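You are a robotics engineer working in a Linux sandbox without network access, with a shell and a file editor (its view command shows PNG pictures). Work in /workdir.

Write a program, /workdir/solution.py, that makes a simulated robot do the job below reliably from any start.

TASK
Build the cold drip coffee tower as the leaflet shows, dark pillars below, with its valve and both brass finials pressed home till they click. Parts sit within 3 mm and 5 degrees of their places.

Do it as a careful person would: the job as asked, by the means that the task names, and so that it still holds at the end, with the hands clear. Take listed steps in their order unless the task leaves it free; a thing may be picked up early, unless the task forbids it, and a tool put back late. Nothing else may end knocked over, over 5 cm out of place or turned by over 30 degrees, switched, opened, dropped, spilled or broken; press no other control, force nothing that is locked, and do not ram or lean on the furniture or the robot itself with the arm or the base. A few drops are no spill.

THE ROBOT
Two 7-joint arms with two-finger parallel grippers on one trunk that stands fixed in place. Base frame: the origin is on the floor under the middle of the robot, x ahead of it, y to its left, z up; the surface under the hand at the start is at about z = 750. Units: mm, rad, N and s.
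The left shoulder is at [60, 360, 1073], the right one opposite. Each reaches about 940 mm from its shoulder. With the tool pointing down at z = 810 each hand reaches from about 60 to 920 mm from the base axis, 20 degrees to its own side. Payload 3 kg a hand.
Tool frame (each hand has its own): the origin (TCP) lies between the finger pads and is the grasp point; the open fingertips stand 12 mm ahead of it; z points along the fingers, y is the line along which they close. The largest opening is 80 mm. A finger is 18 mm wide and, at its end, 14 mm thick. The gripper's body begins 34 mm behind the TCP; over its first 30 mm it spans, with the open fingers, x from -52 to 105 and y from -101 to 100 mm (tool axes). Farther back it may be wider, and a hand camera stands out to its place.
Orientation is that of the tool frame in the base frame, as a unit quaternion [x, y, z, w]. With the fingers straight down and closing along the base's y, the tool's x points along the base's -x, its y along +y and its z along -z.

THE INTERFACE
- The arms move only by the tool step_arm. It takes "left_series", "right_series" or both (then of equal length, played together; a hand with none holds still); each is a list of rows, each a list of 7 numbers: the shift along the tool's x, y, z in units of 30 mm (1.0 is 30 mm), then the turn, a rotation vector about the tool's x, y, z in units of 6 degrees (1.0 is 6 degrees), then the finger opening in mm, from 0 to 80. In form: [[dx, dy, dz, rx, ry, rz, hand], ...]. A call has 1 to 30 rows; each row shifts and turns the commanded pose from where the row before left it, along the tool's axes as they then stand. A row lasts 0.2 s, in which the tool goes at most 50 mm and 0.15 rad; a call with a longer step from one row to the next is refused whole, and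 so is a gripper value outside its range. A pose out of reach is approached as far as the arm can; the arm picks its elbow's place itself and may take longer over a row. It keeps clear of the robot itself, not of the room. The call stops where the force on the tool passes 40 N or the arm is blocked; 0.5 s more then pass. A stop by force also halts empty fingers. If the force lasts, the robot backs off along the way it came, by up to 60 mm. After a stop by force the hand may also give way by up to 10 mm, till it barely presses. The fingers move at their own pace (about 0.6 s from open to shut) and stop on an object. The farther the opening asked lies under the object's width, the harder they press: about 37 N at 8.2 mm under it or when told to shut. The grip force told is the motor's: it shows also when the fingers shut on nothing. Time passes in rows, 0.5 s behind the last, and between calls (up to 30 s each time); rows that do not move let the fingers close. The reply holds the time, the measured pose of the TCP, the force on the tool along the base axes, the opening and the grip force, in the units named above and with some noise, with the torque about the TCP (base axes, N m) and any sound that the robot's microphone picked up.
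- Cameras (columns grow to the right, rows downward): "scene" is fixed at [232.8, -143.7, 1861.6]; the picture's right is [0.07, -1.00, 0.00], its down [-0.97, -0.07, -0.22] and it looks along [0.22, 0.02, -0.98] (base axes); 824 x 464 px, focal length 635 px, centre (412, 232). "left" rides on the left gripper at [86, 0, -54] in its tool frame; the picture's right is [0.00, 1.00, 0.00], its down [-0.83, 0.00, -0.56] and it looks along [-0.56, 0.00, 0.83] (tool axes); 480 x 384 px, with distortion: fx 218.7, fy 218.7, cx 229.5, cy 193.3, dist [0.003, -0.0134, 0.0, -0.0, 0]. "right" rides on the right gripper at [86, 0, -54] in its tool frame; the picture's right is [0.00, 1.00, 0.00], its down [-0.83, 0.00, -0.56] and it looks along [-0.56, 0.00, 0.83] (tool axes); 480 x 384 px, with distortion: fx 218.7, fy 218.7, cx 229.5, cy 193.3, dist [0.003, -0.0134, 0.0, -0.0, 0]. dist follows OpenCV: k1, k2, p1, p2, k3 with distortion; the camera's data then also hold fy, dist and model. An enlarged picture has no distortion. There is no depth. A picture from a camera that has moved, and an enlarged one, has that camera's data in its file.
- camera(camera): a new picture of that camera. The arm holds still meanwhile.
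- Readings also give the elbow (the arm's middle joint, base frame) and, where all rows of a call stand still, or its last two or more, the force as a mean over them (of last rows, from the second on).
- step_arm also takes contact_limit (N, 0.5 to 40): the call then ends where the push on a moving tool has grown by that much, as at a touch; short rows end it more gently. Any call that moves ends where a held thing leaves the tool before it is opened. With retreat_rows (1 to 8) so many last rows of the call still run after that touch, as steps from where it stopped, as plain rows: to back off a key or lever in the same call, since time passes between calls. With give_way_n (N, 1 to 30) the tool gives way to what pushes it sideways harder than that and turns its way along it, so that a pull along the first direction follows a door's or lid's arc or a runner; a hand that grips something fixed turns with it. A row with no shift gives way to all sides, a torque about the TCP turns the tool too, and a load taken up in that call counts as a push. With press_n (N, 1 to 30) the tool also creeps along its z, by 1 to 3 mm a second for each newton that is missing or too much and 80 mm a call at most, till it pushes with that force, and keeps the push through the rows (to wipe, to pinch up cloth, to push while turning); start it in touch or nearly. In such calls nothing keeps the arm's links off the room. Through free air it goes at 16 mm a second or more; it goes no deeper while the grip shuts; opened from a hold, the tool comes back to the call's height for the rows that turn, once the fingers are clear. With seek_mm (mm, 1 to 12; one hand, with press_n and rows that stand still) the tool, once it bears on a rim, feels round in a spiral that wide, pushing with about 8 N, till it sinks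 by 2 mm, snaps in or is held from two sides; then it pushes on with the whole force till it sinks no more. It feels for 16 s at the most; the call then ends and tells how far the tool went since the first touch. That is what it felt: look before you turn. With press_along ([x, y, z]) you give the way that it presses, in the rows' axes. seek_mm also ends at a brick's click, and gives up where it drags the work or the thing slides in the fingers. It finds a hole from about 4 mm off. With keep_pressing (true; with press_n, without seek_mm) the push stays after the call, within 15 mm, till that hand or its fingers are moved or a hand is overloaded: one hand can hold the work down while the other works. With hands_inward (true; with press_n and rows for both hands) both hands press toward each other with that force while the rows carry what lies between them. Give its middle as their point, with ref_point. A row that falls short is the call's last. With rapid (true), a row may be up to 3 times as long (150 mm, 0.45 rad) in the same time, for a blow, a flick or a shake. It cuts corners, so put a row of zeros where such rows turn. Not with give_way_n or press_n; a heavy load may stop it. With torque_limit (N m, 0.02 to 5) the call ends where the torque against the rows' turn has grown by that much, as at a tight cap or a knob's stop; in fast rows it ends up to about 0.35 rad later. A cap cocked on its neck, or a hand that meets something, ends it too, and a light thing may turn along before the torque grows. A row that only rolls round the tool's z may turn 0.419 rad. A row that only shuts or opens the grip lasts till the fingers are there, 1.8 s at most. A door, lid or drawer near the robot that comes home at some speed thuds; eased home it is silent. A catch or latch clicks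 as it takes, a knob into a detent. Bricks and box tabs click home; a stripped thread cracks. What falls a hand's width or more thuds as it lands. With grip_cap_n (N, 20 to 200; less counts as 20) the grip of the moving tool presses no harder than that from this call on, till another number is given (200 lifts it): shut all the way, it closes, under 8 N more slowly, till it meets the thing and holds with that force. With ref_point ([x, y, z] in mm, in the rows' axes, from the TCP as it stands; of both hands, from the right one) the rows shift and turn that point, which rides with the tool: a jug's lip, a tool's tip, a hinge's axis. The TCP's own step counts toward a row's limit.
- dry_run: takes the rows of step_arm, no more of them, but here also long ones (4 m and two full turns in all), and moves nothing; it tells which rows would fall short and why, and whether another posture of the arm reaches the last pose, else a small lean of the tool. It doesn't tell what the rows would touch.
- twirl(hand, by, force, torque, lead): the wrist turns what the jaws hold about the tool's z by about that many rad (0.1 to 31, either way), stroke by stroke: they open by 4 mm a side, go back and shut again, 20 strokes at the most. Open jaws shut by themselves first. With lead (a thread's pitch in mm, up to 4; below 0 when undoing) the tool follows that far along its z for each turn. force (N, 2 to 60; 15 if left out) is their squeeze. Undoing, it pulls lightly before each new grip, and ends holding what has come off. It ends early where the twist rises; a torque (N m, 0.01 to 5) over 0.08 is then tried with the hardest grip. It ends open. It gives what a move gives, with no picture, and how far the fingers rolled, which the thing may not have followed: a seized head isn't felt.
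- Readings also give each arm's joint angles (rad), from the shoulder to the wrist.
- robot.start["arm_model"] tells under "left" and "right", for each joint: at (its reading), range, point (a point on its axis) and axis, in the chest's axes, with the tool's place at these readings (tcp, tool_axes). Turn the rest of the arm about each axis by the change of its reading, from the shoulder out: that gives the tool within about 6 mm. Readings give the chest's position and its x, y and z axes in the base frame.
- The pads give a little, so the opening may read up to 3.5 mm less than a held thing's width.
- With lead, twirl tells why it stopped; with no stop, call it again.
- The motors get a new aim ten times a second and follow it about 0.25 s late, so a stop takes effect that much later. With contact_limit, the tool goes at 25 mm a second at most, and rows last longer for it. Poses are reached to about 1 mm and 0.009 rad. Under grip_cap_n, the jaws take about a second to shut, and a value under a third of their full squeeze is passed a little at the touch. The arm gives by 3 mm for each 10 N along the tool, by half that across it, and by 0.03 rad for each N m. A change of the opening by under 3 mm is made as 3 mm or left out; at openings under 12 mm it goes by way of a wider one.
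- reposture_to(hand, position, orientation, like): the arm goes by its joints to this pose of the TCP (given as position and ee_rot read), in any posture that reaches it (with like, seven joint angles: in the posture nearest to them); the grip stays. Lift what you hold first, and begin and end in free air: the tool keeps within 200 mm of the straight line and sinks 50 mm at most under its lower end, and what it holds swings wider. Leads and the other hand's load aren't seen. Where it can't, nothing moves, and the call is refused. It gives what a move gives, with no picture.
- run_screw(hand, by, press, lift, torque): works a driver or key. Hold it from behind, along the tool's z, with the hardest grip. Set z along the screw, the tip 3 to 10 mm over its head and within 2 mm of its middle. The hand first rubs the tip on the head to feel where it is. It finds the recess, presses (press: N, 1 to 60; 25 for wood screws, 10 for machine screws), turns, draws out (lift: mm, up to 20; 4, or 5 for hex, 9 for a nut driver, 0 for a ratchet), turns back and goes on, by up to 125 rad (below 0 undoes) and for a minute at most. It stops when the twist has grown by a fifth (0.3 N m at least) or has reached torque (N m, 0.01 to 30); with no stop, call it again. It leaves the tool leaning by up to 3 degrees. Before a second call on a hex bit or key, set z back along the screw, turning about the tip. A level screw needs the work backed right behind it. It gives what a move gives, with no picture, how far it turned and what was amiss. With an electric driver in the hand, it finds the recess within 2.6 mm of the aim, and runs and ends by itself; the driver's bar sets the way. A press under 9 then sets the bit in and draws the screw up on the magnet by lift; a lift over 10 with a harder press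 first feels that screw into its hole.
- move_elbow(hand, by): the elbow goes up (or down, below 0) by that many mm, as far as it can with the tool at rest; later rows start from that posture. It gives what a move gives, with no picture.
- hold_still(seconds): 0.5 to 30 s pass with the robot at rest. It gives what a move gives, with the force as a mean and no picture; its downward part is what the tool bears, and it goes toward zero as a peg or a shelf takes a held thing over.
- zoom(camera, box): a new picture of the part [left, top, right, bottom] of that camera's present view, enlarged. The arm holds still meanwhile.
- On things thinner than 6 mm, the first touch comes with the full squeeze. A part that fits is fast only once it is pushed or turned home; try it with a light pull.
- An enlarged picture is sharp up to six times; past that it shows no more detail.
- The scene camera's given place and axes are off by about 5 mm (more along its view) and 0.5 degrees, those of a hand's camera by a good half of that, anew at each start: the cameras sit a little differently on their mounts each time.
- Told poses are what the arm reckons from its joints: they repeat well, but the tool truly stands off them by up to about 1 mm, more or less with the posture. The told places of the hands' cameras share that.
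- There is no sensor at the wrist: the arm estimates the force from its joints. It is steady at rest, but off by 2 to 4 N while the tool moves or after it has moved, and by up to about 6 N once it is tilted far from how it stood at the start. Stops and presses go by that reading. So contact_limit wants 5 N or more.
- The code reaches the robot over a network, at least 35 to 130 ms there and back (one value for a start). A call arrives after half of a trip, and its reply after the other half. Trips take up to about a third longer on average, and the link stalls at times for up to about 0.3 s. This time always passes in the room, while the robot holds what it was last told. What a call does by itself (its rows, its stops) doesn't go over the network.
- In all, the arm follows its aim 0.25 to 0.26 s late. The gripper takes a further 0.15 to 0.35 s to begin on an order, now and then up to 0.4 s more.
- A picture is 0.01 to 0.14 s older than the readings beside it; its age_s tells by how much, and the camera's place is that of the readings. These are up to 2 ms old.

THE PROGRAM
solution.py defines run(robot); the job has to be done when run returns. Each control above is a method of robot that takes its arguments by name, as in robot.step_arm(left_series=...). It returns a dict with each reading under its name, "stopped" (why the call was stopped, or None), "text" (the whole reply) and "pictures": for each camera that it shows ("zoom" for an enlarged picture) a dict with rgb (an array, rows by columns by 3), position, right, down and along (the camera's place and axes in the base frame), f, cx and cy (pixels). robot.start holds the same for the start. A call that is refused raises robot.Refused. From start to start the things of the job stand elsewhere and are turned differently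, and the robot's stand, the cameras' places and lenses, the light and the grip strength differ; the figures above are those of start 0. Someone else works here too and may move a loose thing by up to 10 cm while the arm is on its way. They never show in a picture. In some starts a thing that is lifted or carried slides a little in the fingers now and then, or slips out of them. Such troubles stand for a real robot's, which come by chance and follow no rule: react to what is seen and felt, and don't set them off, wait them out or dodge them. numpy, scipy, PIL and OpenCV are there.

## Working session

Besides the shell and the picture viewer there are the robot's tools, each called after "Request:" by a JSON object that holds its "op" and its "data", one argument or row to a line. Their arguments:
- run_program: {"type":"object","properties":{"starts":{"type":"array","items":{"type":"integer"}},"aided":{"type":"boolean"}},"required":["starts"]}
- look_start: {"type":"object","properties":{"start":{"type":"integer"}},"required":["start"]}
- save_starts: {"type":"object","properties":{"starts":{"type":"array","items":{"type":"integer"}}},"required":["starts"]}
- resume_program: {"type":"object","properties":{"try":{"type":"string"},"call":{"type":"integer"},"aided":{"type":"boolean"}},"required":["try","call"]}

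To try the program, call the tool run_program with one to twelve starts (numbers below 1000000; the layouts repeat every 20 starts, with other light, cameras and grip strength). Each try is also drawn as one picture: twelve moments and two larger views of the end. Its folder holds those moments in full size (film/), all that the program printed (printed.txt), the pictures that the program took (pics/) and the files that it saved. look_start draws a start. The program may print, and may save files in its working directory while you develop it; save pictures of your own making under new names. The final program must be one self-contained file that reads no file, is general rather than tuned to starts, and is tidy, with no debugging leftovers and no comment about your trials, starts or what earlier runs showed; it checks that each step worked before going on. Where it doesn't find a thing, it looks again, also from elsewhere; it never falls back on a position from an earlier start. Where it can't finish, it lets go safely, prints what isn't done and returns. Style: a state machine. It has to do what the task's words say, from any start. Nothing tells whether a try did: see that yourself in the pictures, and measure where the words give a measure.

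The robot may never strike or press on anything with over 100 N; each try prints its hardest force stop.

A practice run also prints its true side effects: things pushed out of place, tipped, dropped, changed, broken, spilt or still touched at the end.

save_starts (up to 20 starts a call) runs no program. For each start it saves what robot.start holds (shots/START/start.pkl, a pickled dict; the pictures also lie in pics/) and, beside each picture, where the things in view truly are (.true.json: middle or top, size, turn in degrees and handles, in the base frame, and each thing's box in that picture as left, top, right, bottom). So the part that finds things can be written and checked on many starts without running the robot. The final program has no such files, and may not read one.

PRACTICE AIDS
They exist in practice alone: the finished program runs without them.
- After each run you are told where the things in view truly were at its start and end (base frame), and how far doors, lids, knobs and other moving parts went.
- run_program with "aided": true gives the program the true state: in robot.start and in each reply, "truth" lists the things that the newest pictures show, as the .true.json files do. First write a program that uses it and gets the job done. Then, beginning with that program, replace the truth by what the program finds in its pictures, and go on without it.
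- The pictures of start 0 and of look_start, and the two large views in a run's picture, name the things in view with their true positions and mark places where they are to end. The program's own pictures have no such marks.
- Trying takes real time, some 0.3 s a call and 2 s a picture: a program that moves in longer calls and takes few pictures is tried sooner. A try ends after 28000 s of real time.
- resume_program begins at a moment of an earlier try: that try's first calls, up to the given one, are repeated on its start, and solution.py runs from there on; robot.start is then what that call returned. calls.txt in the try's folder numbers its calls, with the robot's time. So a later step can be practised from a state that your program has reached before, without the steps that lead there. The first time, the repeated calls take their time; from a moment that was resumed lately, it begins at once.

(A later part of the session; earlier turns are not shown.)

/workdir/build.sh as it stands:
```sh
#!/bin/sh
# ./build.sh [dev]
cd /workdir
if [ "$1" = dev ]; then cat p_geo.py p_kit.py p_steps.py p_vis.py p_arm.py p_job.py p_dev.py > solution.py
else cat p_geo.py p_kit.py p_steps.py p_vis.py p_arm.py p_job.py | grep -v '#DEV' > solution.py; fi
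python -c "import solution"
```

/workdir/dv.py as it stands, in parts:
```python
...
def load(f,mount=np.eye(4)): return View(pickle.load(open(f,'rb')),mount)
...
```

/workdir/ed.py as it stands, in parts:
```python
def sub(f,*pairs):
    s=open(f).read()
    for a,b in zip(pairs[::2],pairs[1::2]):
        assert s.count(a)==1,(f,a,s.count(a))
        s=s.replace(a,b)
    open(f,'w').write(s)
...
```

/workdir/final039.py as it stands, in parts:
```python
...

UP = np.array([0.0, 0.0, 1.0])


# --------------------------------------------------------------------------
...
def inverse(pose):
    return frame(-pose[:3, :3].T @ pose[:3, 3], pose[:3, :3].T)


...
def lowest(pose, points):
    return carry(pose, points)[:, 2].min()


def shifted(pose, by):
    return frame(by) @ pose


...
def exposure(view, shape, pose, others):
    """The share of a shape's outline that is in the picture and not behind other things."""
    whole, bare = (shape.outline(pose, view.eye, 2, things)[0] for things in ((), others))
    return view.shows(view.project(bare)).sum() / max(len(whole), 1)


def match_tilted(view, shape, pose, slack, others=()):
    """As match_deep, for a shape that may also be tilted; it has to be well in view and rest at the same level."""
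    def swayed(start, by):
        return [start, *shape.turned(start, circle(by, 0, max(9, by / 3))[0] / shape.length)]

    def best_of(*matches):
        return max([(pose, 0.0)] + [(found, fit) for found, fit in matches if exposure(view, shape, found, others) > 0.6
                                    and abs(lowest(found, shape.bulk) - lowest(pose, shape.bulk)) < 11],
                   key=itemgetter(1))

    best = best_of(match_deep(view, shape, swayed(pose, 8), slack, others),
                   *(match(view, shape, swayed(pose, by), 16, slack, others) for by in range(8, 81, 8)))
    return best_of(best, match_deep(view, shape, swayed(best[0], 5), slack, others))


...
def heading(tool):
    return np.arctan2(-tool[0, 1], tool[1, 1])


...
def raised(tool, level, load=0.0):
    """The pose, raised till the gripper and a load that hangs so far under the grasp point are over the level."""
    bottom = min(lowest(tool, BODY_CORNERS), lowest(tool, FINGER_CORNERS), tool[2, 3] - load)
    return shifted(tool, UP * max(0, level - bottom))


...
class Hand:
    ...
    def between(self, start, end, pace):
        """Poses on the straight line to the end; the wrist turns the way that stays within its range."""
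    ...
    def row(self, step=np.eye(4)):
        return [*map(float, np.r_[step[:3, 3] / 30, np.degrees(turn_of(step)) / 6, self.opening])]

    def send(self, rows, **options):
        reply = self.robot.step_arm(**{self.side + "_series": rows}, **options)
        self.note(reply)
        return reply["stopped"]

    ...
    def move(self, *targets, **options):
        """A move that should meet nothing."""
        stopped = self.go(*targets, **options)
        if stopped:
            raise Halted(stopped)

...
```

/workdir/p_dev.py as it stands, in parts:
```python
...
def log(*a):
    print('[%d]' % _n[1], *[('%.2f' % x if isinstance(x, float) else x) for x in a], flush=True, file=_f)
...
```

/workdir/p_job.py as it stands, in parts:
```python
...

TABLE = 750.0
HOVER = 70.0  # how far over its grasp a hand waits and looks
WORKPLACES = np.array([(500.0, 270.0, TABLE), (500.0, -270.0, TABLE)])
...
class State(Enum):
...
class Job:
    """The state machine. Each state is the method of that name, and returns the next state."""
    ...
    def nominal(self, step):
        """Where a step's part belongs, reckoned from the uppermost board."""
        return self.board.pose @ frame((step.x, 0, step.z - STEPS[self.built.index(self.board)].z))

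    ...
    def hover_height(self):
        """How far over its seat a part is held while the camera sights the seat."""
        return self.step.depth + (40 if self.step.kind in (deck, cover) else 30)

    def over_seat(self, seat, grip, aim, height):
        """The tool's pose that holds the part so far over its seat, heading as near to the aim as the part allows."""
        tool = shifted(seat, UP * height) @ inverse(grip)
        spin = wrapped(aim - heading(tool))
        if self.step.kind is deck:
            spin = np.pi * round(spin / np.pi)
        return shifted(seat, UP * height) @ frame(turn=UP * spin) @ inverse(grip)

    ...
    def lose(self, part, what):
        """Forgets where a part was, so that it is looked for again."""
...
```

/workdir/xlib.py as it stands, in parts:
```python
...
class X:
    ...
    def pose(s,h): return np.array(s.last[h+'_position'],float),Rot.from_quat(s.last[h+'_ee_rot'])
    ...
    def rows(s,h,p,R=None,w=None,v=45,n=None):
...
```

View /workdir/runs/040_start200/film.png

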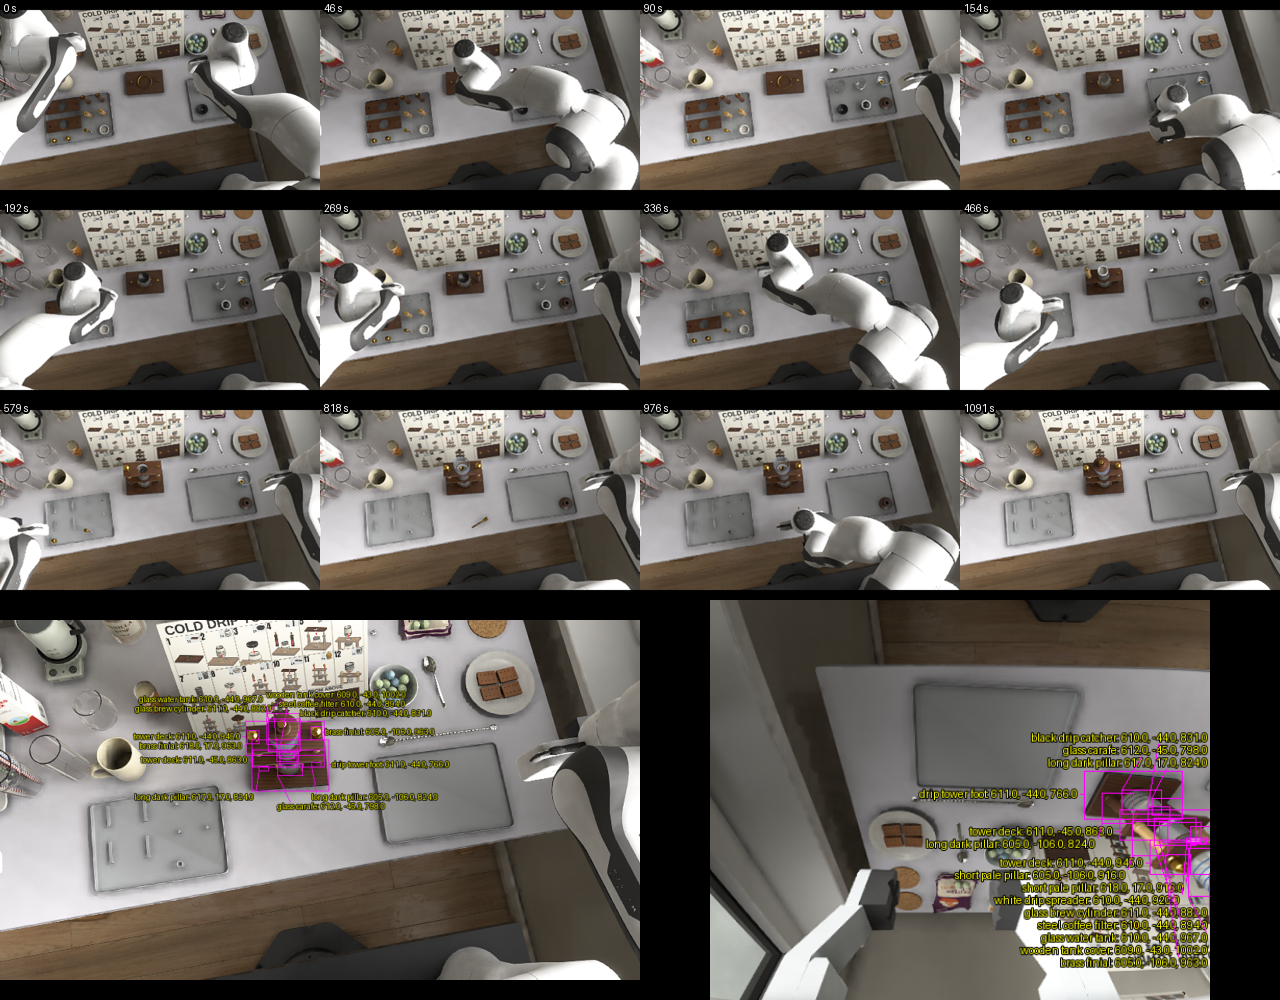

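```bash
cd /workdir && python - <<'E'
from ed import *
sub('p_vis.py','''    """As match_deep, for a shape that may also be tilted; it has to be well in view and rest at the same level."""
''','''    """As match_deep, for a shape that may also be tilted; it has to be well in view and rest near its old level."""
''','''    def best_of(*matches):
        return max([(pose, 0.0)] + [(found, fit) for found, fit in matches if exposure(view, shape, found, others) > 0.6
                                    and abs(lowest(found, shape.bulk) - lowest(pose, shape.bulk)) < 11],
                   key=itemgetter(1))
''','''    def plausible(found):
        level, was = lowest(found, shape.bulk), lowest(pose, shape.bulk)
        return max(was - 11, TABLE - 2.5) < level < was + 11 and exposure(view, shape, found, others) > 0.6

    def best_of(*matches):
        return max([(pose, 0.0)] + [(found, fit) for found, fit in matches if plausible(found)], key=itemgetter(1))
''')
sub('p_job.py','''TABLE = 750.0
''','')
sub('p_geo.py','''UP = np.array([0.0, 0.0, 1.0])
''','''UP = np.array([0.0, 0.0, 1.0])
TABLE = 750.0
''')
E
cat > hook_drop3.py <<'E'
import json
CFG = json.load(open('/workdir/hookcfg.json'))
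_init = Job.__init__
def _seeded(self, robot):
    _init(self, robot)
    g = np.random.default_rng(int(abs(sum(robot.start['left_position'])) * 10))
    CFG['drops'] = {int(g.choice(k)): g.uniform(*CFG['share']) for k in CFG['random']}
    log('HOOK', CFG['drops'])
Job.__init__ = _seeded
_carry = Job.carry
def _dropping(self):
    d = CFG['drops'].pop(len(self.built), None)
    if d is None:
        return _carry(self)
    hand = self.hand
    hand.move(shifted(hand.aim, UP * 25), pace=8)
    hover = self.over_seat(self.nominal(self.step), self.grip, heading(self.chosen.end), self.hover_height())
    a, b = (raised(p, self.level(), self.part.kind.hold) for p in (hand.aim, hover))
    path = list(hand.between(a, b, 35)); n = max(1, int(round(d * len(path))))
    hand.move(a, pace=35)
    poses = [a] + path[:min(len(path), n + 2)]; rows = []
    for k, (p, q) in enumerate(zip(poses, poses[1:])):
        if k >= n - 1: hand.opening = min(80, self.part.kind.width + 14)
        rows.append(hand.row(inverse(p) @ q))
    hand.send(rows); hand.send([hand.row()] * 5); hand.aim = hand.pose
    log('HOOK drop', self.part.kind.name, hand.pose[:3, 3], 'foot', self.built[0].place)
    self.part.pose = hand.pose @ self.grip
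    return self.lose(self.part, 'test drop')
Job.carry = _dropping
_setback = Job.setback
def _brief(self, what, then):
    r = _setback(self, what, then)
    return State.GIVE_UP if self.setbacks > CFG['most'] else r
Job.setback = _brief
E
cp hook_drop3.py hook.py; echo '{"random":[[3,4,9,10],[12,13],[15]],"share":[0.1,0.65],"most":9}' > hookcfg.json; ./build.sh dev; python t21.py; python t10.py | cut -c1-150 | grep -c '!!'
```

```text
true valve True [10.47  2.75 -4.66] 12 9
bogus False [0. 0. 0.] 0 13
bogus hidden False [0. 0. 0.] 0 4
bogus moved False [0. 0. 0.] 0 13
true finial True [ 1.14 -3.35 -1.43] 56 8
true finial True [ 0.72  0.4  -4.35] 56 8
true finial True [-2.76 -1.9  -3.35] 56 8
3.9302686528772455 left 57.30036051547267 False 5.82825231552124
0
```

Request:
{"op": "run_program", "data": {
  "starts": [301,302,303,305,306,308,309,311],
  "aided": true
}}

```text
start 301: the program ran to its end; ended at 2699 s after 950 calls; force stops 0; side effects: none; picture: runs/041_start301/film.png
truly, at the start (base frame, mm): drip tower foot middle [511.0, -105.0, 766.0], turned -98.0 degrees; tower deck middle [463.0, 278.0, 766.0], turned -90.0 degrees; tower deck middle [379.0, 278.0, 766.0], turned -90.0 degrees; long dark pillar middle [467.0, 162.0, 812.0], turned -90.0 degrees; long dark pillar middle [467.0, 98.0, 812.0], turned -90.0 degrees; short pale pillar middle [401.0, 162.0, 802.0], turned -90.0 degrees; short pale pillar middle [401.0, 98.0, 802.0], turned -90.0 degrees; white drip spreader middle [327.0, 102.0, 762.0], turned -90.0 degrees; glass carafe middle [432.0, -284.0, 786.0], turned -87.0 degrees; black drip catcher middle [328.0, -289.0, 762.0], turned -87.0 degrees; glass brew cylinder middle [437.0, -383.0, 782.0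], turned -87.0 degrees; steel coffee filter middle [333.0, -389.0, 778.0], turned -87.0 degrees; glass water tank middle [442.0, -487.0, 785.0], turned -87.0 degrees; wooden tank cover middle [338.0, -492.0, 765.0], turned -87.0 degrees; brass finial middle [313.0, 328.0, 767.0], turned -90.0 degrees; brass finial middle [313.0, 266.0, 767.0], turned -90.0 degrees
truly, at the end (base frame, mm): drip tower foot middle [511.0, -105.0, 766.0], turned -98.0 degrees; tower deck middle [511.0, -105.0, 863.0], turned -98.0 degrees; tower deck middle [379.0, 278.0, 766.0], turned -90.0 degrees; long dark pillar middle [502.0, -166.0, 824.0], turned -90.0 degrees; long dark pillar middle [520.0, -44.0, 824.0], turned -60.0 degrees; short pale pillar middle [466.0, -45.0, 814.0], turned -91.0 degrees; short pale pillar middle [520.0, -44.0, 916.0], turned -60.0 degrees; white drip spreader middle [511.0, -106.0, 920.0], turned -135.0 degrees; glass carafe middle [510.0, -105.0, 798.0], turned -90.0 degrees; black drip catcher middle [510.0, -105.0, 831.0], turned -54.0 degrees; glass brew cylinder middle [511.0, -105.0, 882.0], turned -90.0 degrees; steel coffee filter middle [511.0, -105.0, 894.0], turned -86.0 degrees; glass water tank middle [442.0, -487.0, 785.0], turned -87.0 degrees; wooden tank cover middle [338.0, -492.0, 765.0], turned -87.0 degrees; brass finial middle [313.0, 328.0, 767.0], turned -90.0 degrees; brass finial middle [313.0, 266.0, 767.0], turned -90.0 degrees
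Step 11: test drop.
Step 11: the pale pillar is not where it was.
Step 11: the pale pillar is not where it was.
Step 11: the pale pillar is not where it was.
Step 11: the pale pillar is not where it was.
Step 11: the pale pillar is not where it was.
Step 11: the pale pillar is not where it was.
Step 11: the pale pillar is not where it was.
Step 11: the pale pillar is not where it was.
Step 11: the pale pillar is not where it was.
Not done: pale pillar, deck, finial, finial, water tank, valve, tank cover.

start 302: the program ran to its end; ended at 1590 s after 704 calls; force stops 0; side effects: none; picture: runs/041_start302/film.png
truly, at the start (base frame, mm): drip tower foot middle [649.0, -49.0, 766.0], turned 2.0 degrees; tower deck middle [599.0, 406.0, 766.0], turned -89.0 degrees; tower deck middle [515.0, 404.0, 766.0], turned -89.0 degrees; long dark pillar middle [606.0, 290.0, 812.0], turned -89.0 degrees; long dark pillar middle [607.0, 226.0, 812.0], turned -89.0 degrees; short pale pillar middle [540.0, 288.0, 802.0], turned -89.0 degrees; short pale pillar middle [541.0, 224.0, 802.0], turned -89.0 degrees; white drip spreader middle [467.0, 227.0, 762.0], turned -89.0 degrees; glass carafe middle [590.0, -199.0, 786.0], turned -88.0 degrees; black drip catcher middle [486.0, -202.0, 762.0], turned -88.0 degrees; glass brew cylinder middle [593.0, -299.0, 782.0], turned -88.0 degrees; steel coffee filter middle [489.0, -302.0, 778.0], turned -88.0 degrees; glass water tank middle [595.0, -403.0, 785.0], turned -88.0 degrees; wooden tank cover middle [491.0, -406.0, 765.0], turned -88.0 degrees; brass finial middle [448.0, 452.0, 767.0], turned -89.0 degrees; brass finial middle [449.0, 390.0, 767.0], turned -89.0 degrees
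truly, at the end (base frame, mm): drip tower foot middle [649.0, -49.0, 766.0], turned 2.0 degrees; tower deck middle [649.0, -49.0, 863.0], turned -179.0 degrees; tower deck middle [643.0, -56.0, 933.0], turned -173.0 degrees; long dark pillar middle [711.0, -47.0, 824.0], turned -89.0 degrees; long dark pillar middle [587.0, -51.0, 824.0], turned -160.0 degrees; short pale pillar middle [546.0, -89.0, 760.0], turned -172.0 degrees; short pale pillar middle [706.0, -48.0, 917.0], turned -65.0 degrees; white drip spreader middle [650.0, -49.0, 920.0], turned -127.0 degrees; glass carafe middle [650.0, -50.0, 798.0], turned -89.0 degrees; black drip catcher middle [649.0, -49.0, 831.0], turned -60.0 degrees; glass brew cylinder middle [649.0, -49.0, 882.0], turned -90.0 degrees; steel coffee filter middle [649.0, -49.0, 894.0], turned -81.0 degrees; glass water tank middle [641.0, -57.0, 959.0], turned -86.0 degrees; wooden tank cover middle [491.0, -406.0, 765.0], turned -88.0 degrees; brass finial middle [469.0, -78.0, 760.0], turned 40.0 degrees; brass finial middle [700.0, -49.0, 966.0], turned -86.0 degrees
Step 4: test drop.
Step 14: test drop.
Step 16: test drop.
Step 16: the fingers don't get down to the valve.
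Step 16: the fingers don't get down to the valve.
Step 16: the valve seems to be out of reach.
Step 16: the fingers don't get down to the valve.
Step 16: the tower is not where it was.
Step 16: the tower is not where it was.
Step 16: the tower is not where it was.
Not done: valve, tank cover.

start 303: the program ran to its end; ended at 1172 s after 660 calls; force stops 0; side effects: none; picture: runs/041_start303/film.png
truly, at the start (base frame, mm): drip tower foot middle [500.0, -45.0, 766.0], turned -90.0 degrees; tower deck middle [456.0, 304.0, 766.0], turned -89.0 degrees; tower deck middle [372.0, 304.0, 766.0], turned -89.0 degrees; long dark pillar middle [461.0, 189.0, 812.0], turned -89.0 degrees; long dark pillar middle [462.0, 125.0, 812.0], turned -89.0 degrees; short pale pillar middle [395.0, 188.0, 802.0], turned -89.0 degrees; short pale pillar middle [396.0, 124.0, 802.0], turned -89.0 degrees; white drip spreader middle [322.0, 127.0, 762.0], turned -89.0 degrees; glass carafe middle [440.0, -236.0, 786.0], turned -92.0 degrees; black drip catcher middle [336.0, -232.0, 762.0], turned -92.0 degrees; glass brew cylinder middle [436.0, -336.0, 782.0], turned -92.0 degrees; steel coffee filter middle [332.0, -332.0, 778.0], turned -92.0 degrees; glass water tank middle [433.0, -440.0, 785.0], turned -92.0 degrees; wooden tank cover middle [329.0, -436.0, 765.0], turned -92.0 degrees; brass finial middle [305.0, 353.0, 767.0], turned -89.0 degrees; brass finial middle [306.0, 291.0, 767.0], turned -89.0 degrees
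truly, at the end (base frame, mm): drip tower foot middle [500.0, -45.0, 766.0], turned -90.0 degrees; tower deck middle [500.0, -45.0, 863.0], turned -90.0 degrees; tower deck middle [500.0, -45.0, 945.0], turned -90.0 degrees; long dark pillar middle [500.0, 17.0, 824.0], turned -90.0 degrees; long dark pillar middle [500.0, -107.0, 824.0], turned -68.0 degrees; short pale pillar middle [500.0, -108.0, 916.0], turned -101.0 degrees; short pale pillar middle [500.0, 17.0, 916.0], turned -60.0 degrees; white drip spreader middle [501.0, -45.0, 920.0], turned -132.0 degrees; glass carafe middle [500.0, -45.0, 798.0], turned -92.0 degrees; black drip catcher middle [500.0, -45.0, 831.0], turned -119.0 degrees; glass brew cylinder middle [500.0, -45.0, 882.0], turned -95.0 degrees; steel coffee filter middle [501.0, -45.0, 894.0], turned -92.0 degrees; glass water tank middle [500.0, -46.0, 967.0], turned -92.0 degrees; wooden tank cover middle [500.0, -46.0, 1002.0], turned -92.0 degrees; brass finial middle [500.0, -108.0, 963.0], turned -23.0 degrees; brass finial middle [500.0, 17.0, 963.0], turned -58.0 degrees
Step 4: test drop.
Step 11: the pale pillar does not go home.
Step 11: the pale pillar does not go home.
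Step 14: test drop.
Step 16: test drop.
The tower is built.

start 305: the program ran to its end; ended at 1195 s after 627 calls; force stops 0; side effects: none; picture: runs/041_start305/film.png
truly, at the start (base frame, mm): drip tower foot middle [663.0, 0.0, 766.0], turned -87.0 degrees; tower deck middle [594.0, 371.0, 766.0], turned -91.0 degrees; tower deck middle [510.0, 372.0, 766.0], turned -91.0 degrees; long dark pillar middle [596.0, 255.0, 812.0], turned -91.0 degrees; long dark pillar middle [594.0, 191.0, 812.0], turned -91.0 degrees; short pale pillar middle [530.0, 256.0, 802.0], turned -91.0 degrees; short pale pillar middle [528.0, 192.0, 802.0], turned -91.0 degrees; white drip spreader middle [454.0, 197.0, 762.0], turned -91.0 degrees; glass carafe middle [576.0, -211.0, 786.0], turned -89.0 degrees; black drip catcher middle [472.0, -214.0, 762.0], turned -89.0 degrees; glass brew cylinder middle [578.0, -311.0, 782.0], turned -89.0 degrees; steel coffee filter middle [474.0, -314.0, 778.0], turned -89.0 degrees; glass water tank middle [580.0, -415.0, 785.0], turned -89.0 degrees; wooden tank cover middle [476.0, -418.0, 765.0], turned -89.0 degrees; brass finial middle [445.0, 424.0, 767.0], turned -91.0 degrees; brass finial middle [444.0, 362.0, 767.0], turned -91.0 degrees
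truly, at the end (base frame, mm): drip tower foot middle [663.0, 0.0, 766.0], turned -87.0 degrees; tower deck middle [663.0, 0.0, 863.0], turned -88.0 degrees; tower deck middle [663.0, 0.0, 945.0], turned -87.0 degrees; long dark pillar middle [666.0, -62.0, 824.0], turned -94.0 degrees; long dark pillar middle [660.0, 62.0, 824.0], turned -69.0 degrees; short pale pillar middle [666.0, -62.0, 916.0], turned -90.0 degrees; short pale pillar middle [660.0, 62.0, 916.0], turned -67.0 degrees; white drip spreader middle [663.0, -1.0, 920.0], turned -135.0 degrees; glass carafe middle [663.0, 0.0, 798.0], turned -89.0 degrees; black drip catcher middle [662.0, 0.0, 831.0], turned -62.0 degrees; glass brew cylinder middle [663.0, 0.0, 882.0], turned -86.0 degrees; steel coffee filter middle [663.0, -1.0, 894.0], turned -87.0 degrees; glass water tank middle [662.0, 0.0, 967.0], turned -85.0 degrees; wooden tank cover middle [662.0, 0.0, 1002.0], turned -85.0 degrees; brass finial middle [666.0, -62.0, 963.0], turned -111.0 degrees; brass finial middle [660.0, 62.0, 963.0], turned -64.0 degrees
Step 4: test drop.
Step 14: test drop.
Step 14: the fingers don't get down to the finial.
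Step 14: the fingers don't get down to the finial.
Step 16: test drop.
The tower is built.

start 306: the program ran to its end; ended at 1140 s after 626 calls; force stops 0; side effects: none; picture: runs/041_start306/film.png
truly, at the start (base frame, mm): drip tower foot middle [602.0, -66.0, 766.0], turned -73.0 degrees; tower deck middle [554.0, 335.0, 766.0], turned -90.0 degrees; tower deck middle [470.0, 334.0, 766.0], turned -90.0 degrees; long dark pillar middle [559.0, 219.0, 812.0], turned -90.0 degrees; long dark pillar middle [559.0, 155.0, 812.0], turned -90.0 degrees; short pale pillar middle [493.0, 219.0, 802.0], turned -90.0 degrees; short pale pillar middle [493.0, 155.0, 802.0], turned -90.0 degrees; white drip spreader middle [419.0, 158.0, 762.0], turned -90.0 degrees; glass carafe middle [541.0, -266.0, 786.0], turned -92.0 degrees; black drip catcher middle [437.0, -263.0, 762.0], turned -92.0 degrees; glass brew cylinder middle [538.0, -366.0, 782.0], turned -92.0 degrees; steel coffee filter middle [434.0, -363.0, 778.0], turned -92.0 degrees; glass water tank middle [535.0, -470.0, 785.0], turned -92.0 degrees; wooden tank cover middle [431.0, -467.0, 765.0], turned -92.0 degrees; brass finial middle [404.0, 384.0, 767.0], turned -90.0 degrees; brass finial middle [404.0, 322.0, 767.0], turned -90.0 degrees
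truly, at the end (base frame, mm): drip tower foot middle [602.0, -66.0, 766.0], turned -73.0 degrees; tower deck middle [603.0, -66.0, 863.0], turned -73.0 degrees; tower deck middle [602.0, -67.0, 945.0], turned -73.0 degrees; long dark pillar middle [621.0, -125.0, 824.0], turned 111.0 degrees; long dark pillar middle [584.0, -7.0, 824.0], turned -60.0 degrees; short pale pillar middle [621.0, -125.0, 916.0], turned -90.0 degrees; short pale pillar middle [584.0, -7.0, 916.0], turned -61.0 degrees; white drip spreader middle [604.0, -67.0, 920.0], turned -135.0 degrees; glass carafe middle [602.0, -66.0, 798.0], turned -89.0 degrees; black drip catcher middle [602.0, -66.0, 831.0], turned -122.0 degrees; glass brew cylinder middle [603.0, -66.0, 882.0], turned -95.0 degrees; steel coffee filter middle [604.0, -67.0, 894.0], turned -93.0 degrees; glass water tank middle [601.0, -67.0, 967.0], turned -88.0 degrees; wooden tank cover middle [601.0, -68.0, 1002.0], turned -91.0 degrees; brass finial middle [621.0, -125.0, 963.0], turned -173.0 degrees; brass finial middle [584.0, -7.0, 963.0], turned -60.0 degrees
Step 5: test drop.
Step 14: test drop.
Step 16: test drop.
The tower is built.

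start 308: the program ran to its end; ended at 1540 s after 498 calls; force stops 0; side effects: none; picture: runs/041_start308/film.png
truly, at the start (base frame, mm): drip tower foot middle [506.0, -2.0, 766.0], turned -112.0 degrees; tower deck middle [463.0, 378.0, 766.0], turned -90.0 degrees; tower deck middle [379.0, 378.0, 766.0], turned -90.0 degrees; long dark pillar middle [467.0, 262.0, 812.0], turned -90.0 degrees; long dark pillar middle [467.0, 198.0, 812.0], turned -90.0 degrees; short pale pillar middle [401.0, 262.0, 802.0], turned -90.0 degrees; short pale pillar middle [401.0, 198.0, 802.0], turned -90.0 degrees; white drip spreader middle [327.0, 202.0, 762.0], turned -90.0 degrees; glass carafe middle [434.0, -239.0, 786.0], turned -92.0 degrees; black drip catcher middle [330.0, -236.0, 762.0], turned -92.0 degrees; glass brew cylinder middle [431.0, -339.0, 782.0], turned -92.0 degrees; steel coffee filter middle [327.0, -336.0, 778.0], turned -92.0 degrees; glass water tank middle [428.0, -443.0, 785.0], turned -92.0 degrees; wooden tank cover middle [324.0, -440.0, 765.0], turned -92.0 degrees; brass finial middle [313.0, 428.0, 767.0], turned -90.0 degrees; brass finial middle [313.0, 366.0, 767.0], turned -90.0 degrees
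truly, at the end (base frame, mm): drip tower foot middle [506.0, -2.0, 766.0], turned -112.0 degrees; tower deck middle [463.0, 378.0, 766.0], turned -90.0 degrees; tower deck middle [379.0, 378.0, 766.0], turned -90.0 degrees; long dark pillar middle [477.0, 70.0, 824.0], turned -90.0 degrees; long dark pillar middle [529.0, 56.0, 824.0], turned -61.0 degrees; short pale pillar middle [401.0, 262.0, 802.0], turned -90.0 degrees; short pale pillar middle [401.0, 198.0, 802.0], turned -90.0 degrees; white drip spreader middle [327.0, 202.0, 762.0], turned -90.0 degrees; glass carafe middle [506.0, -1.0, 798.0], turned -88.0 degrees; black drip catcher middle [505.0, -1.0, 831.0], turned -121.0 degrees; glass brew cylinder middle [431.0, -339.0, 782.0], turned -92.0 degrees; steel coffee filter middle [327.0, -336.0, 778.0], turned -92.0 degrees; glass water tank middle [428.0, -443.0, 785.0], turned -92.0 degrees; wooden tank cover middle [324.0, -440.0, 765.0], turned -92.0 degrees; brass finial middle [313.0, 428.0, 767.0], turned -90.0 degrees; brass finial middle [313.0, 366.0, 767.0], turned -90.0 degrees
Step 5: test drop.
Step 5: the dark pillar is not where it was.
Step 5: the dark pillar is not where it was.
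Step 5: the dark pillar is not where it was.
Step 5: the dark pillar is not where it was.
Step 5: the dark pillar is not where it was.
Step 5: the dark pillar is not where it was.
Step 5: the dark pillar is not where it was.
Step 5: the dark pillar is not where it was.
Step 5: the dark pillar is not where it was.
Not done: dark pillar, deck, brew cylinder, coffee filter, drip spreader, pale pillar, pale pillar, deck, finial, finial, water tank, valve, tank cover.

start 309: the program ran to its end; ended at 1904 s after 825 calls; force stops 0; side effects: none; picture: runs/041_start309/film.png
truly, at the start (base frame, mm): drip tower foot middle [612.0, -51.0, 766.0], turned -81.0 degrees; tower deck middle [547.0, 313.0, 766.0], turned -87.0 degrees; tower deck middle [463.0, 309.0, 766.0], turned -87.0 degrees; long dark pillar middle [556.0, 197.0, 812.0], turned -87.0 degrees; long dark pillar middle [559.0, 133.0, 812.0], turned -87.0 degrees; short pale pillar middle [490.0, 194.0, 802.0], turned -87.0 degrees; short pale pillar middle [493.0, 130.0, 802.0], turned -87.0 degrees; white drip spreader middle [419.0, 131.0, 762.0], turned -87.0 degrees; glass carafe middle [537.0, -242.0, 786.0], turned -92.0 degrees; black drip catcher middle [433.0, -238.0, 762.0], turned -92.0 degrees; glass brew cylinder middle [534.0, -342.0, 782.0], turned -92.0 degrees; steel coffee filter middle [430.0, -338.0, 778.0], turned -92.0 degrees; glass water tank middle [530.0, -446.0, 785.0], turned -92.0 degrees; wooden tank cover middle [426.0, -442.0, 765.0], turned -92.0 degrees; brass finial middle [395.0, 356.0, 767.0], turned -87.0 degrees; brass finial middle [397.0, 294.0, 767.0], turned -87.0 degrees
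truly, at the end (base frame, mm): drip tower foot middle [612.0, -51.0, 766.0], turned -80.0 degrees; tower deck middle [612.0, -51.0, 863.0], turned -80.0 degrees; tower deck middle [613.0, -51.0, 945.0], turned -80.0 degrees; long dark pillar middle [622.0, -112.0, 824.0], turned -17.0 degrees; long dark pillar middle [602.0, 10.0, 824.0], turned -130.0 degrees; short pale pillar middle [623.0, -112.0, 916.0], turned -91.0 degrees; short pale pillar middle [602.0, 10.0, 916.0], turned -54.0 degrees; white drip spreader middle [614.0, -52.0, 920.0], turned -133.0 degrees; glass carafe middle [612.0, -51.0, 798.0], turned -95.0 degrees; black drip catcher middle [612.0, -50.0, 831.0], turned -128.0 degrees; glass brew cylinder middle [613.0, -51.0, 882.0], turned -88.0 degrees; steel coffee filter middle [613.0, -51.0, 894.0], turned -89.0 degrees; glass water tank middle [530.0, -446.0, 785.0], turned -92.0 degrees; wooden tank cover middle [426.0, -442.0, 765.0], turned -92.0 degrees; brass finial middle [561.0, 14.0, 779.0], turned -82.0 degrees; brass finial middle [602.0, 10.0, 964.0], turned -69.0 degrees
Step 4: the dark pillar does not go home.
Step 4: the dark pillar does not go home.
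Step 5: test drop.
Step 14: test drop.
Step 14: a move was stopped (stopped in row 12 (left hand): the force on the tool changed by as much as was asked; the commanded pose now lies on the row's line, as far along as the tool got).
Step 14: the finial is not where it was.
Step 14: the finial is not where it was.
Step 14: a move was stopped (stopped in row 18 (left hand): the force on the tool changed by as much as was asked; the commanded pose now lies on the row's line, as far along as the tool got).
Step 14: the finial is not where it was.
Step 14: a move was stopped (stopped in row 18 (left hand): the force on the tool changed by as much as was asked; the commanded pose now lies on the row's line, as far along as the tool got).
Step 14: the finial is not where it was.
Step 14: the finial is not where it was.
Step 14: the finial is not where it was.
Not done: finial, water tank, valve, tank cover.

start 311: the program ran to its end; ended at 2447 s after 1032 calls; force stops 0; side effects: none; picture: runs/041_start311/film.png
truly, at the start (base frame, mm): drip tower foot middle [506.0, 96.0, 766.0], turned -89.0 degrees; tower deck middle [463.0, 478.0, 766.0], turned -90.0 degrees; tower deck middle [379.0, 478.0, 766.0], turned -90.0 degrees; long dark pillar middle [467.0, 362.0, 812.0], turned -90.0 degrees; long dark pillar middle [467.0, 298.0, 812.0], turned -90.0 degrees; short pale pillar middle [401.0, 362.0, 802.0], turned -90.0 degrees; short pale pillar middle [401.0, 298.0, 802.0], turned -90.0 degrees; white drip spreader middle [327.0, 302.0, 762.0], turned -90.0 degrees; glass carafe middle [436.0, -85.0, 786.0], turned -90.0 degrees; black drip catcher middle [332.0, -85.0, 762.0], turned -90.0 degrees; glass brew cylinder middle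 [437.0, -185.0, 782.0], turned -90.0 degrees; steel coffee filter middle [333.0, -185.0, 778.0], turned -90.0 degrees; glass water tank middle [437.0, -289.0, 785.0], turned -90.0 degrees; wooden tank cover middle [333.0, -289.0, 765.0], turned -90.0 degrees; brass finial middle [313.0, 528.0, 767.0], turned -90.0 degrees; brass finial middle [313.0, 466.0, 767.0], turned -90.0 degrees
truly, at the end (base frame, mm): drip tower foot middle [506.0, 96.0, 766.0], turned -89.0 degrees; tower deck middle [506.0, 95.0, 863.0], turned -89.0 degrees; tower deck middle [506.0, 95.0, 945.0], turned -89.0 degrees; long dark pillar middle [507.0, 34.0, 824.0], turned -90.0 degrees; long dark pillar middle [506.0, 158.0, 824.0], turned -68.0 degrees; short pale pillar middle [507.0, 33.0, 916.0], turned -92.0 degrees; short pale pillar middle [505.0, 158.0, 916.0], turned -117.0 degrees; white drip spreader middle [505.0, 95.0, 920.0], turned -135.0 degrees; glass carafe middle [506.0, 96.0, 798.0], turned -90.0 degrees; black drip catcher middle [506.0, 96.0, 831.0], turned -138.0 degrees; glass brew cylinder middle [506.0, 96.0, 882.0], turned -93.0 degrees; steel coffee filter middle [505.0, 95.0, 894.0], turned -89.0 degrees; glass water tank middle [505.0, 96.0, 967.0], turned -87.0 degrees; wooden tank cover middle [333.0, -289.0, 765.0], turned -90.0 degrees; brass finial middle [507.0, 33.0, 963.0], turned -112.0 degrees; brass finial middle [505.0, 158.0, 963.0], turned -123.0 degrees
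Step 4: test drop.
Step 14: the finial is not where it was.
Step 14: test drop.
Step 14: the finial does not rest as it seemed to.
Step 14: the fingers don't get down to the finial.
Step 16: test drop.
Step 16: the valve is not where it was.
Step 16: the valve is not where it was.
Step 16: the valve seems to be out of reach.
The valve is not to be found.
Not done: valve, tank cover.
```

```bash
cd /workdir; ls hook.py; grep -n "HOOK drop" runs/041_*/log.txt | cut -c10-140; echo; awk '/HOOK drop valve/{p=1} p' runs/041_start302/log.txt | cut -c1-150 | grep -v "joints" | head -70
```

```text
hook.py
start301/log.txt:174:[306] HOOK drop pale pillar [ 484.4  -99.7 1053.6] foot [ 511.13 -105.39  750.54]
start302/log.txt:72:[125] HOOK drop dark pillar [663.3  73.6 981.1] foot [647.79 -48.89 749.96]
start302/log.txt:251:[449] HOOK drop finial [ 514.8  216.9 1018.8] foot [649.42 -48.57 750.5 ]
start302/log.txt:308:[557] HOOK drop valve [ 614.8   12.1 1094.7] foot [646.92 -47.68 749.35]
start303/log.txt:72:[125] HOOK drop dark pillar [498.7  16.4 978.8] foot [500.81 -45.37 750.37]
start303/log.txt:277:[491] HOOK drop finial [ 437.1   45.5 1017.9] foot [499.24 -45.51 749.77]
start303/log.txt:329:[592] HOOK drop valve [ 461.3    3.6 1095.5] foot [499.33 -46.24 750.01]
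start305/log.txt:72:[125] HOOK drop dark pillar [646.3  88.2 980.1] foot [663.38   0.13 749.39]
start305/log.txt:236:[418] HOOK drop finial [ 541.4  210.2 1016.3] foot [662.66  -1.31 749.59]
start305/log.txt:303:[538] HOOK drop valve [ 518.4  183.8 1093.7] foot [662.93  -1.57 749.07]
start306/log.txt:86:[150] HOOK drop dark pillar [582.9  81.9 991.1] foot [602.48 -66.42 750.71]
start306/log.txt:252:[451] HOOK drop finial [ 550.1   33.7 1016.9] foot [602.82 -67.98 749.95]
start306/log.txt:294:[533] HOOK drop valve [ 566.6   -8.6 1094.9] foot [602.04 -67.17 749.13]
start308/log.txt:85:[149] HOOK drop dark pillar [479.3   5.1 992.2] foot [505.52  -1.82 750.91]
start309/log.txt:107:[186] HOOK drop dark pillar [607.4 -50.9 991.1] foot [611.79 -51.08 750.16]
start309/log.txt:273:[489] HOOK drop finial [ 576.4  -18.9 1019.3] foot [612.06 -52.06 749.78]
start311/log.txt:72:[147] HOOK drop dark pillar [503.2 157.1 980. ] foot [506.01  95.7  749.57]
start311/log.txt:240:[475] HOOK drop finial [ 431.8  251.  1018.8] foot [505.91  94.9  750.21]
start311/log.txt:307:[594] HOOK drop valve [ 434.4  205.6 1093.6] foot [503.99  93.91 749.16]

[557] HOOK drop valve [ 614.8   12.1 1094.7] foot [646.92 -47.68 749.35]
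[558] SETBACK test drop
[568]   found valve 0.87 [589.16  50.16 764.46]
[570] hover 0.76 [ 0.47 -4.89 -0.83] 0.76 92.09 exp 0.61
[570] == valve right -58.22 102.09 60.00 cost 8.88 [451.29  14.23 759.21]
[574] hover 0.56 [-1.05 -0.98 -0.62] 0.56 92.10 exp 0.54
[576] both 0.60 [ 0.66 -1.22 -1.54] 0.79 [  6.45  -8.45 -11.3 ] 92.24
[577]    TEXT heard: pop, pop [[608.0, 35.1, 763.9]]
[577] touch [0.74 5.12 7.36]
[577] SETBACK the fingers don't get down to the valve
[581] hover 0.91 [-11.01  16.85  -0.06] 0.91 92.24 exp 0.36
[581] == valve left -60.14 92.24 -120.00 cost 8.55 [482.48  68.24 757.65]
[584] hover 0.89 [  9.92 -17.48  -0.53] 0.89 92.25 exp 0.36
[586] both 0.82 [-0.23 -0.43  0.14] 0.80 [-1.43  1.41  2.32] 85.59
[587] touch [-0.41  0.59  8.16]
[587] SETBACK the fingers don't get down to the valve
[589] SETBACK the valve seems to be out of reach
[590]    TEXT heard: thud [[452.5, 2.7, 1089.8]]
[599]   found valve 0.88 [589.09  50.2  764.46]
[601] hover 0.61 [ 10.9  -20.56  -0.16] 0.61 92.01 exp 0.42
[601] == valve right -56.58 102.01 60.00 cost 92.97 [451.29  14.23 759.31]
[601] room valve [(88, 'valve')]
[605] hover 0.63 [-13.81  18.01  -0.44] 0.63 91.99 exp 0.50
[607] both 0.62 [ 1.67 -2.63 -2.32] 0.80 [ 5.12 -7.38 -9.06] 96.76
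[608] touch [-1.17  1.4   4.5 ]
[608] SETBACK the fingers don't get down to the valve
[612] hover 0.93 [-2.67  3.76 -0.07] 0.93 96.76 exp 0.42
[612] == valve right -60.03 96.76 60.00 cost 19.72 [450.6   13.03 764.2 ]
[616] hover 0.87 [-1.34  0.69 -0.48] 0.87 96.78 exp 0.46
[618] both 0.69 [-0.    0.31  0.92] 0.70 [-0.79  1.49  3.05] 97.09
[620] low 0.81 [0.16 0.59 0.45] err [ 0.07  0.35 -1.05]
[621] width 6.10 15.70 [ 0.3 -1.5  2.4]
[627] set down [0.58 2.01 2.87] [ 1.  -0.1  2.8]
[632] hover 0.90 [ -5.48 -11.8   -0.3 ] 0.90 86.01 exp 1.00
[632] == valve left 58.99 52.00 0.00 cost 2.06 [ 639.09  -49.43 1016.72]
[635] hover 0.91 [ 0.21  0.53 -0.25] 0.91 86.01 exp 1.00
[637] both 0.92 [ 0.01 -0.06  0.2 ] 0.93 [ 0.31  0.51 -4.08] 82.85
[639] low 0.93 [-0.15  0.13  0.07] err [-0.23  0.1  -0.67]
[640] width 14.70 15.70 [-0.3  1.9  2.3]
[644] held 0.92 [-0.27  0.05 -0.56] [-0.19  0.1   0.25] 14.70
[647] board 0.45 [75.77 57.76 -1.33] 0.75
[647] SETBACK the tower is not where it was
[650] held 0.91 [-0.27 -0.04  0.02] [-0.06  0.76  0.07] 14.70
[653] board 0.43 [75.44 57.67 -0.66] 0.77
[653] SETBACK the tower is not where it was
[657] set down [-0.28 -0.39  0.78] [2.  1.5 1.3]
[662] hover 0.92 [-1.74 -2.57 -0.36] 0.92 85.94 exp 1.00
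[662] == valve left -120.72 85.94 -0.00 cost 5.21 [432.78  41.3  763.92]
[665] hover 0.90 [-0.74 -0.48 -0.17] 0.90 85.89 exp 1.00
[667] both 0.90 [0.22 0.24 0.33] 0.92 [ 0.66  0.72 -1.51] 83.80
[669] low 0.86 [-0.34 -0.84 -0.07] err [-1.6  -0.05 -0.57]
[670] width 14.70 15.70 [-0.1  1.9  0.2]
[675] set down [ 0.73  0.78 -0.18] [-2.3  1.4  1.3]
[680] hover 0.92 [-3.05  0.99 -0.32] 0.92 86.00 exp 1.00
[680] == valve left -179.95 52.00 0.00 cost 1.80 [ 639.11  -49.43 1016.72]
[683] hover 0.91 [-0.15  0.23 -0.21] 0.91 85.99 exp 1.00
[685] both 0.91 [-0.02  0.02 -0.02] 0.92 [-0.45  0.02 -3.17] 83.44
[687] low 0.94 [ 0.11 -0.16  0.11] err [ 0.7   0.3  -0.18]
[688] width 14.70 15.70 [1.1 1.5 1. ]
[692] held 0.91 [-0.15  0.64  0.05] [-0.12  0.06  0.15] 14.70
[695] board 0.41 [87.13  5.32  0.06] 7.43
[695] SETBACK the tower is not where it was
[700] set down [-0.98  0.57  0.14] [-1.   2.1  0.6]
```

```bash
cd /workdir && for s in 309 303; do grep -B14 -A1 -m1 "does not go home" runs/041_start$s/log.txt | cut -c1-140; echo; done; grep -l "does not go home" runs/03[4589]*/printed.txt runs/026*/printed.txt
```

```text
[109] joints [0.12 0.34] [0.39 0.14]
[112]  near dark pillar 0.90 [-0.26  0.14 -0.46] 0.90 0.04 exp 1.00
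[113] hover 0.94 [-0.35 -0.26 -0.87] 0.94 0.05 exp 1.00
[113] == dark pillar left -30.00 0.00 0.00
[116] hover 0.93 [ 0.21 -0.54 -0.37] 0.93 0.15 exp 1.00
[118] both 0.93 [-0.06  0.12  0.23] 0.93 [-0.08  0.14  0.21] 0.28
[120] low 0.96 [-0.15  0.04  0.68] err [ 0.14  0.36 -0.77]
[121] width 19.80 22 [0.4 0.6 2. ]
[124] held 0.78 [0.06 0.34 0.22] [ 0.13  0.59 -0.  ] 19.50
[125] board 0.88 [-0.73  0.15  0.05] -0.12
[129]  rim [0. 0.] [-0.11 -0.12 12.17] [ 0.6 -0.5  1.7] 
[130]  at 3 [ 0.59 -0.22  7.87] [1.1 0.1 0.8] STOP
[130]  at -3 [ 0.59 -0.22  7.87] [1.1 0.1 0.8] STOP
[132]  pressed 10 [ 0.37 -0.6   7.87] [2.3 0.1 1.2] False
[132] SETBACK the dark pillar does not go home
[135] held 0.79 [-0.38  0.36  0.28] [-0.18  0.37  0.  ] 19.50

[357]  near valve 0.98 [ 0.09 -0.07 -0.16] 0.98 0.13 exp 1.00
[358] hover 0.90 [ 0.28 -0.31 -0.08] 0.90 0.03 exp 1.00
[358] == pale pillar left 0.00 0.00 0.00
[361] hover 0.93 [ 0.51  0.03 -0.14] 0.93 0.03 exp 1.00
[363] both 0.95 [-0.02 -0.1   0.08] 0.95 [-0.02 -0.1   0.07] 0.05
[365] low 0.98 [0.18 0.06 0.12] err [ 0.06  0.15 -0.33]
[366] width 19.70 22 [ 0.  -0.1  0.8]
[369] held 0.76 [-0.27 -0.13 -0.24] [ 0.16 -0.12  0.  ] 19.40
[370] board 0.94 [-0.52 -0.14  0.06] -0.02
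[371] guide 0.97 [ 0.59 -0.14  0.  ] [-0.29 -0.27  0.18]
[375]  rim [0. 0.] [0.37 0.   9.25] [ 1.1 -0.8 -0.2] 
[376]  at 3 [0.47 0.   7.95] [ 0.8 -0.6 -0.2] STOP
[376]  at -3 [0.47 0.   7.95] [ 0.8 -0.6 -0.2] STOP
[378]  pressed 10 [-0.11 -0.37  7.85] [ 0.9 -0.7  0.6] False
[378] SETBACK the pale pillar does not go home
[381] held 0.73 [-0.32  0.26  0.15] [-0.11 -0.22 -0.  ] 19.40
```

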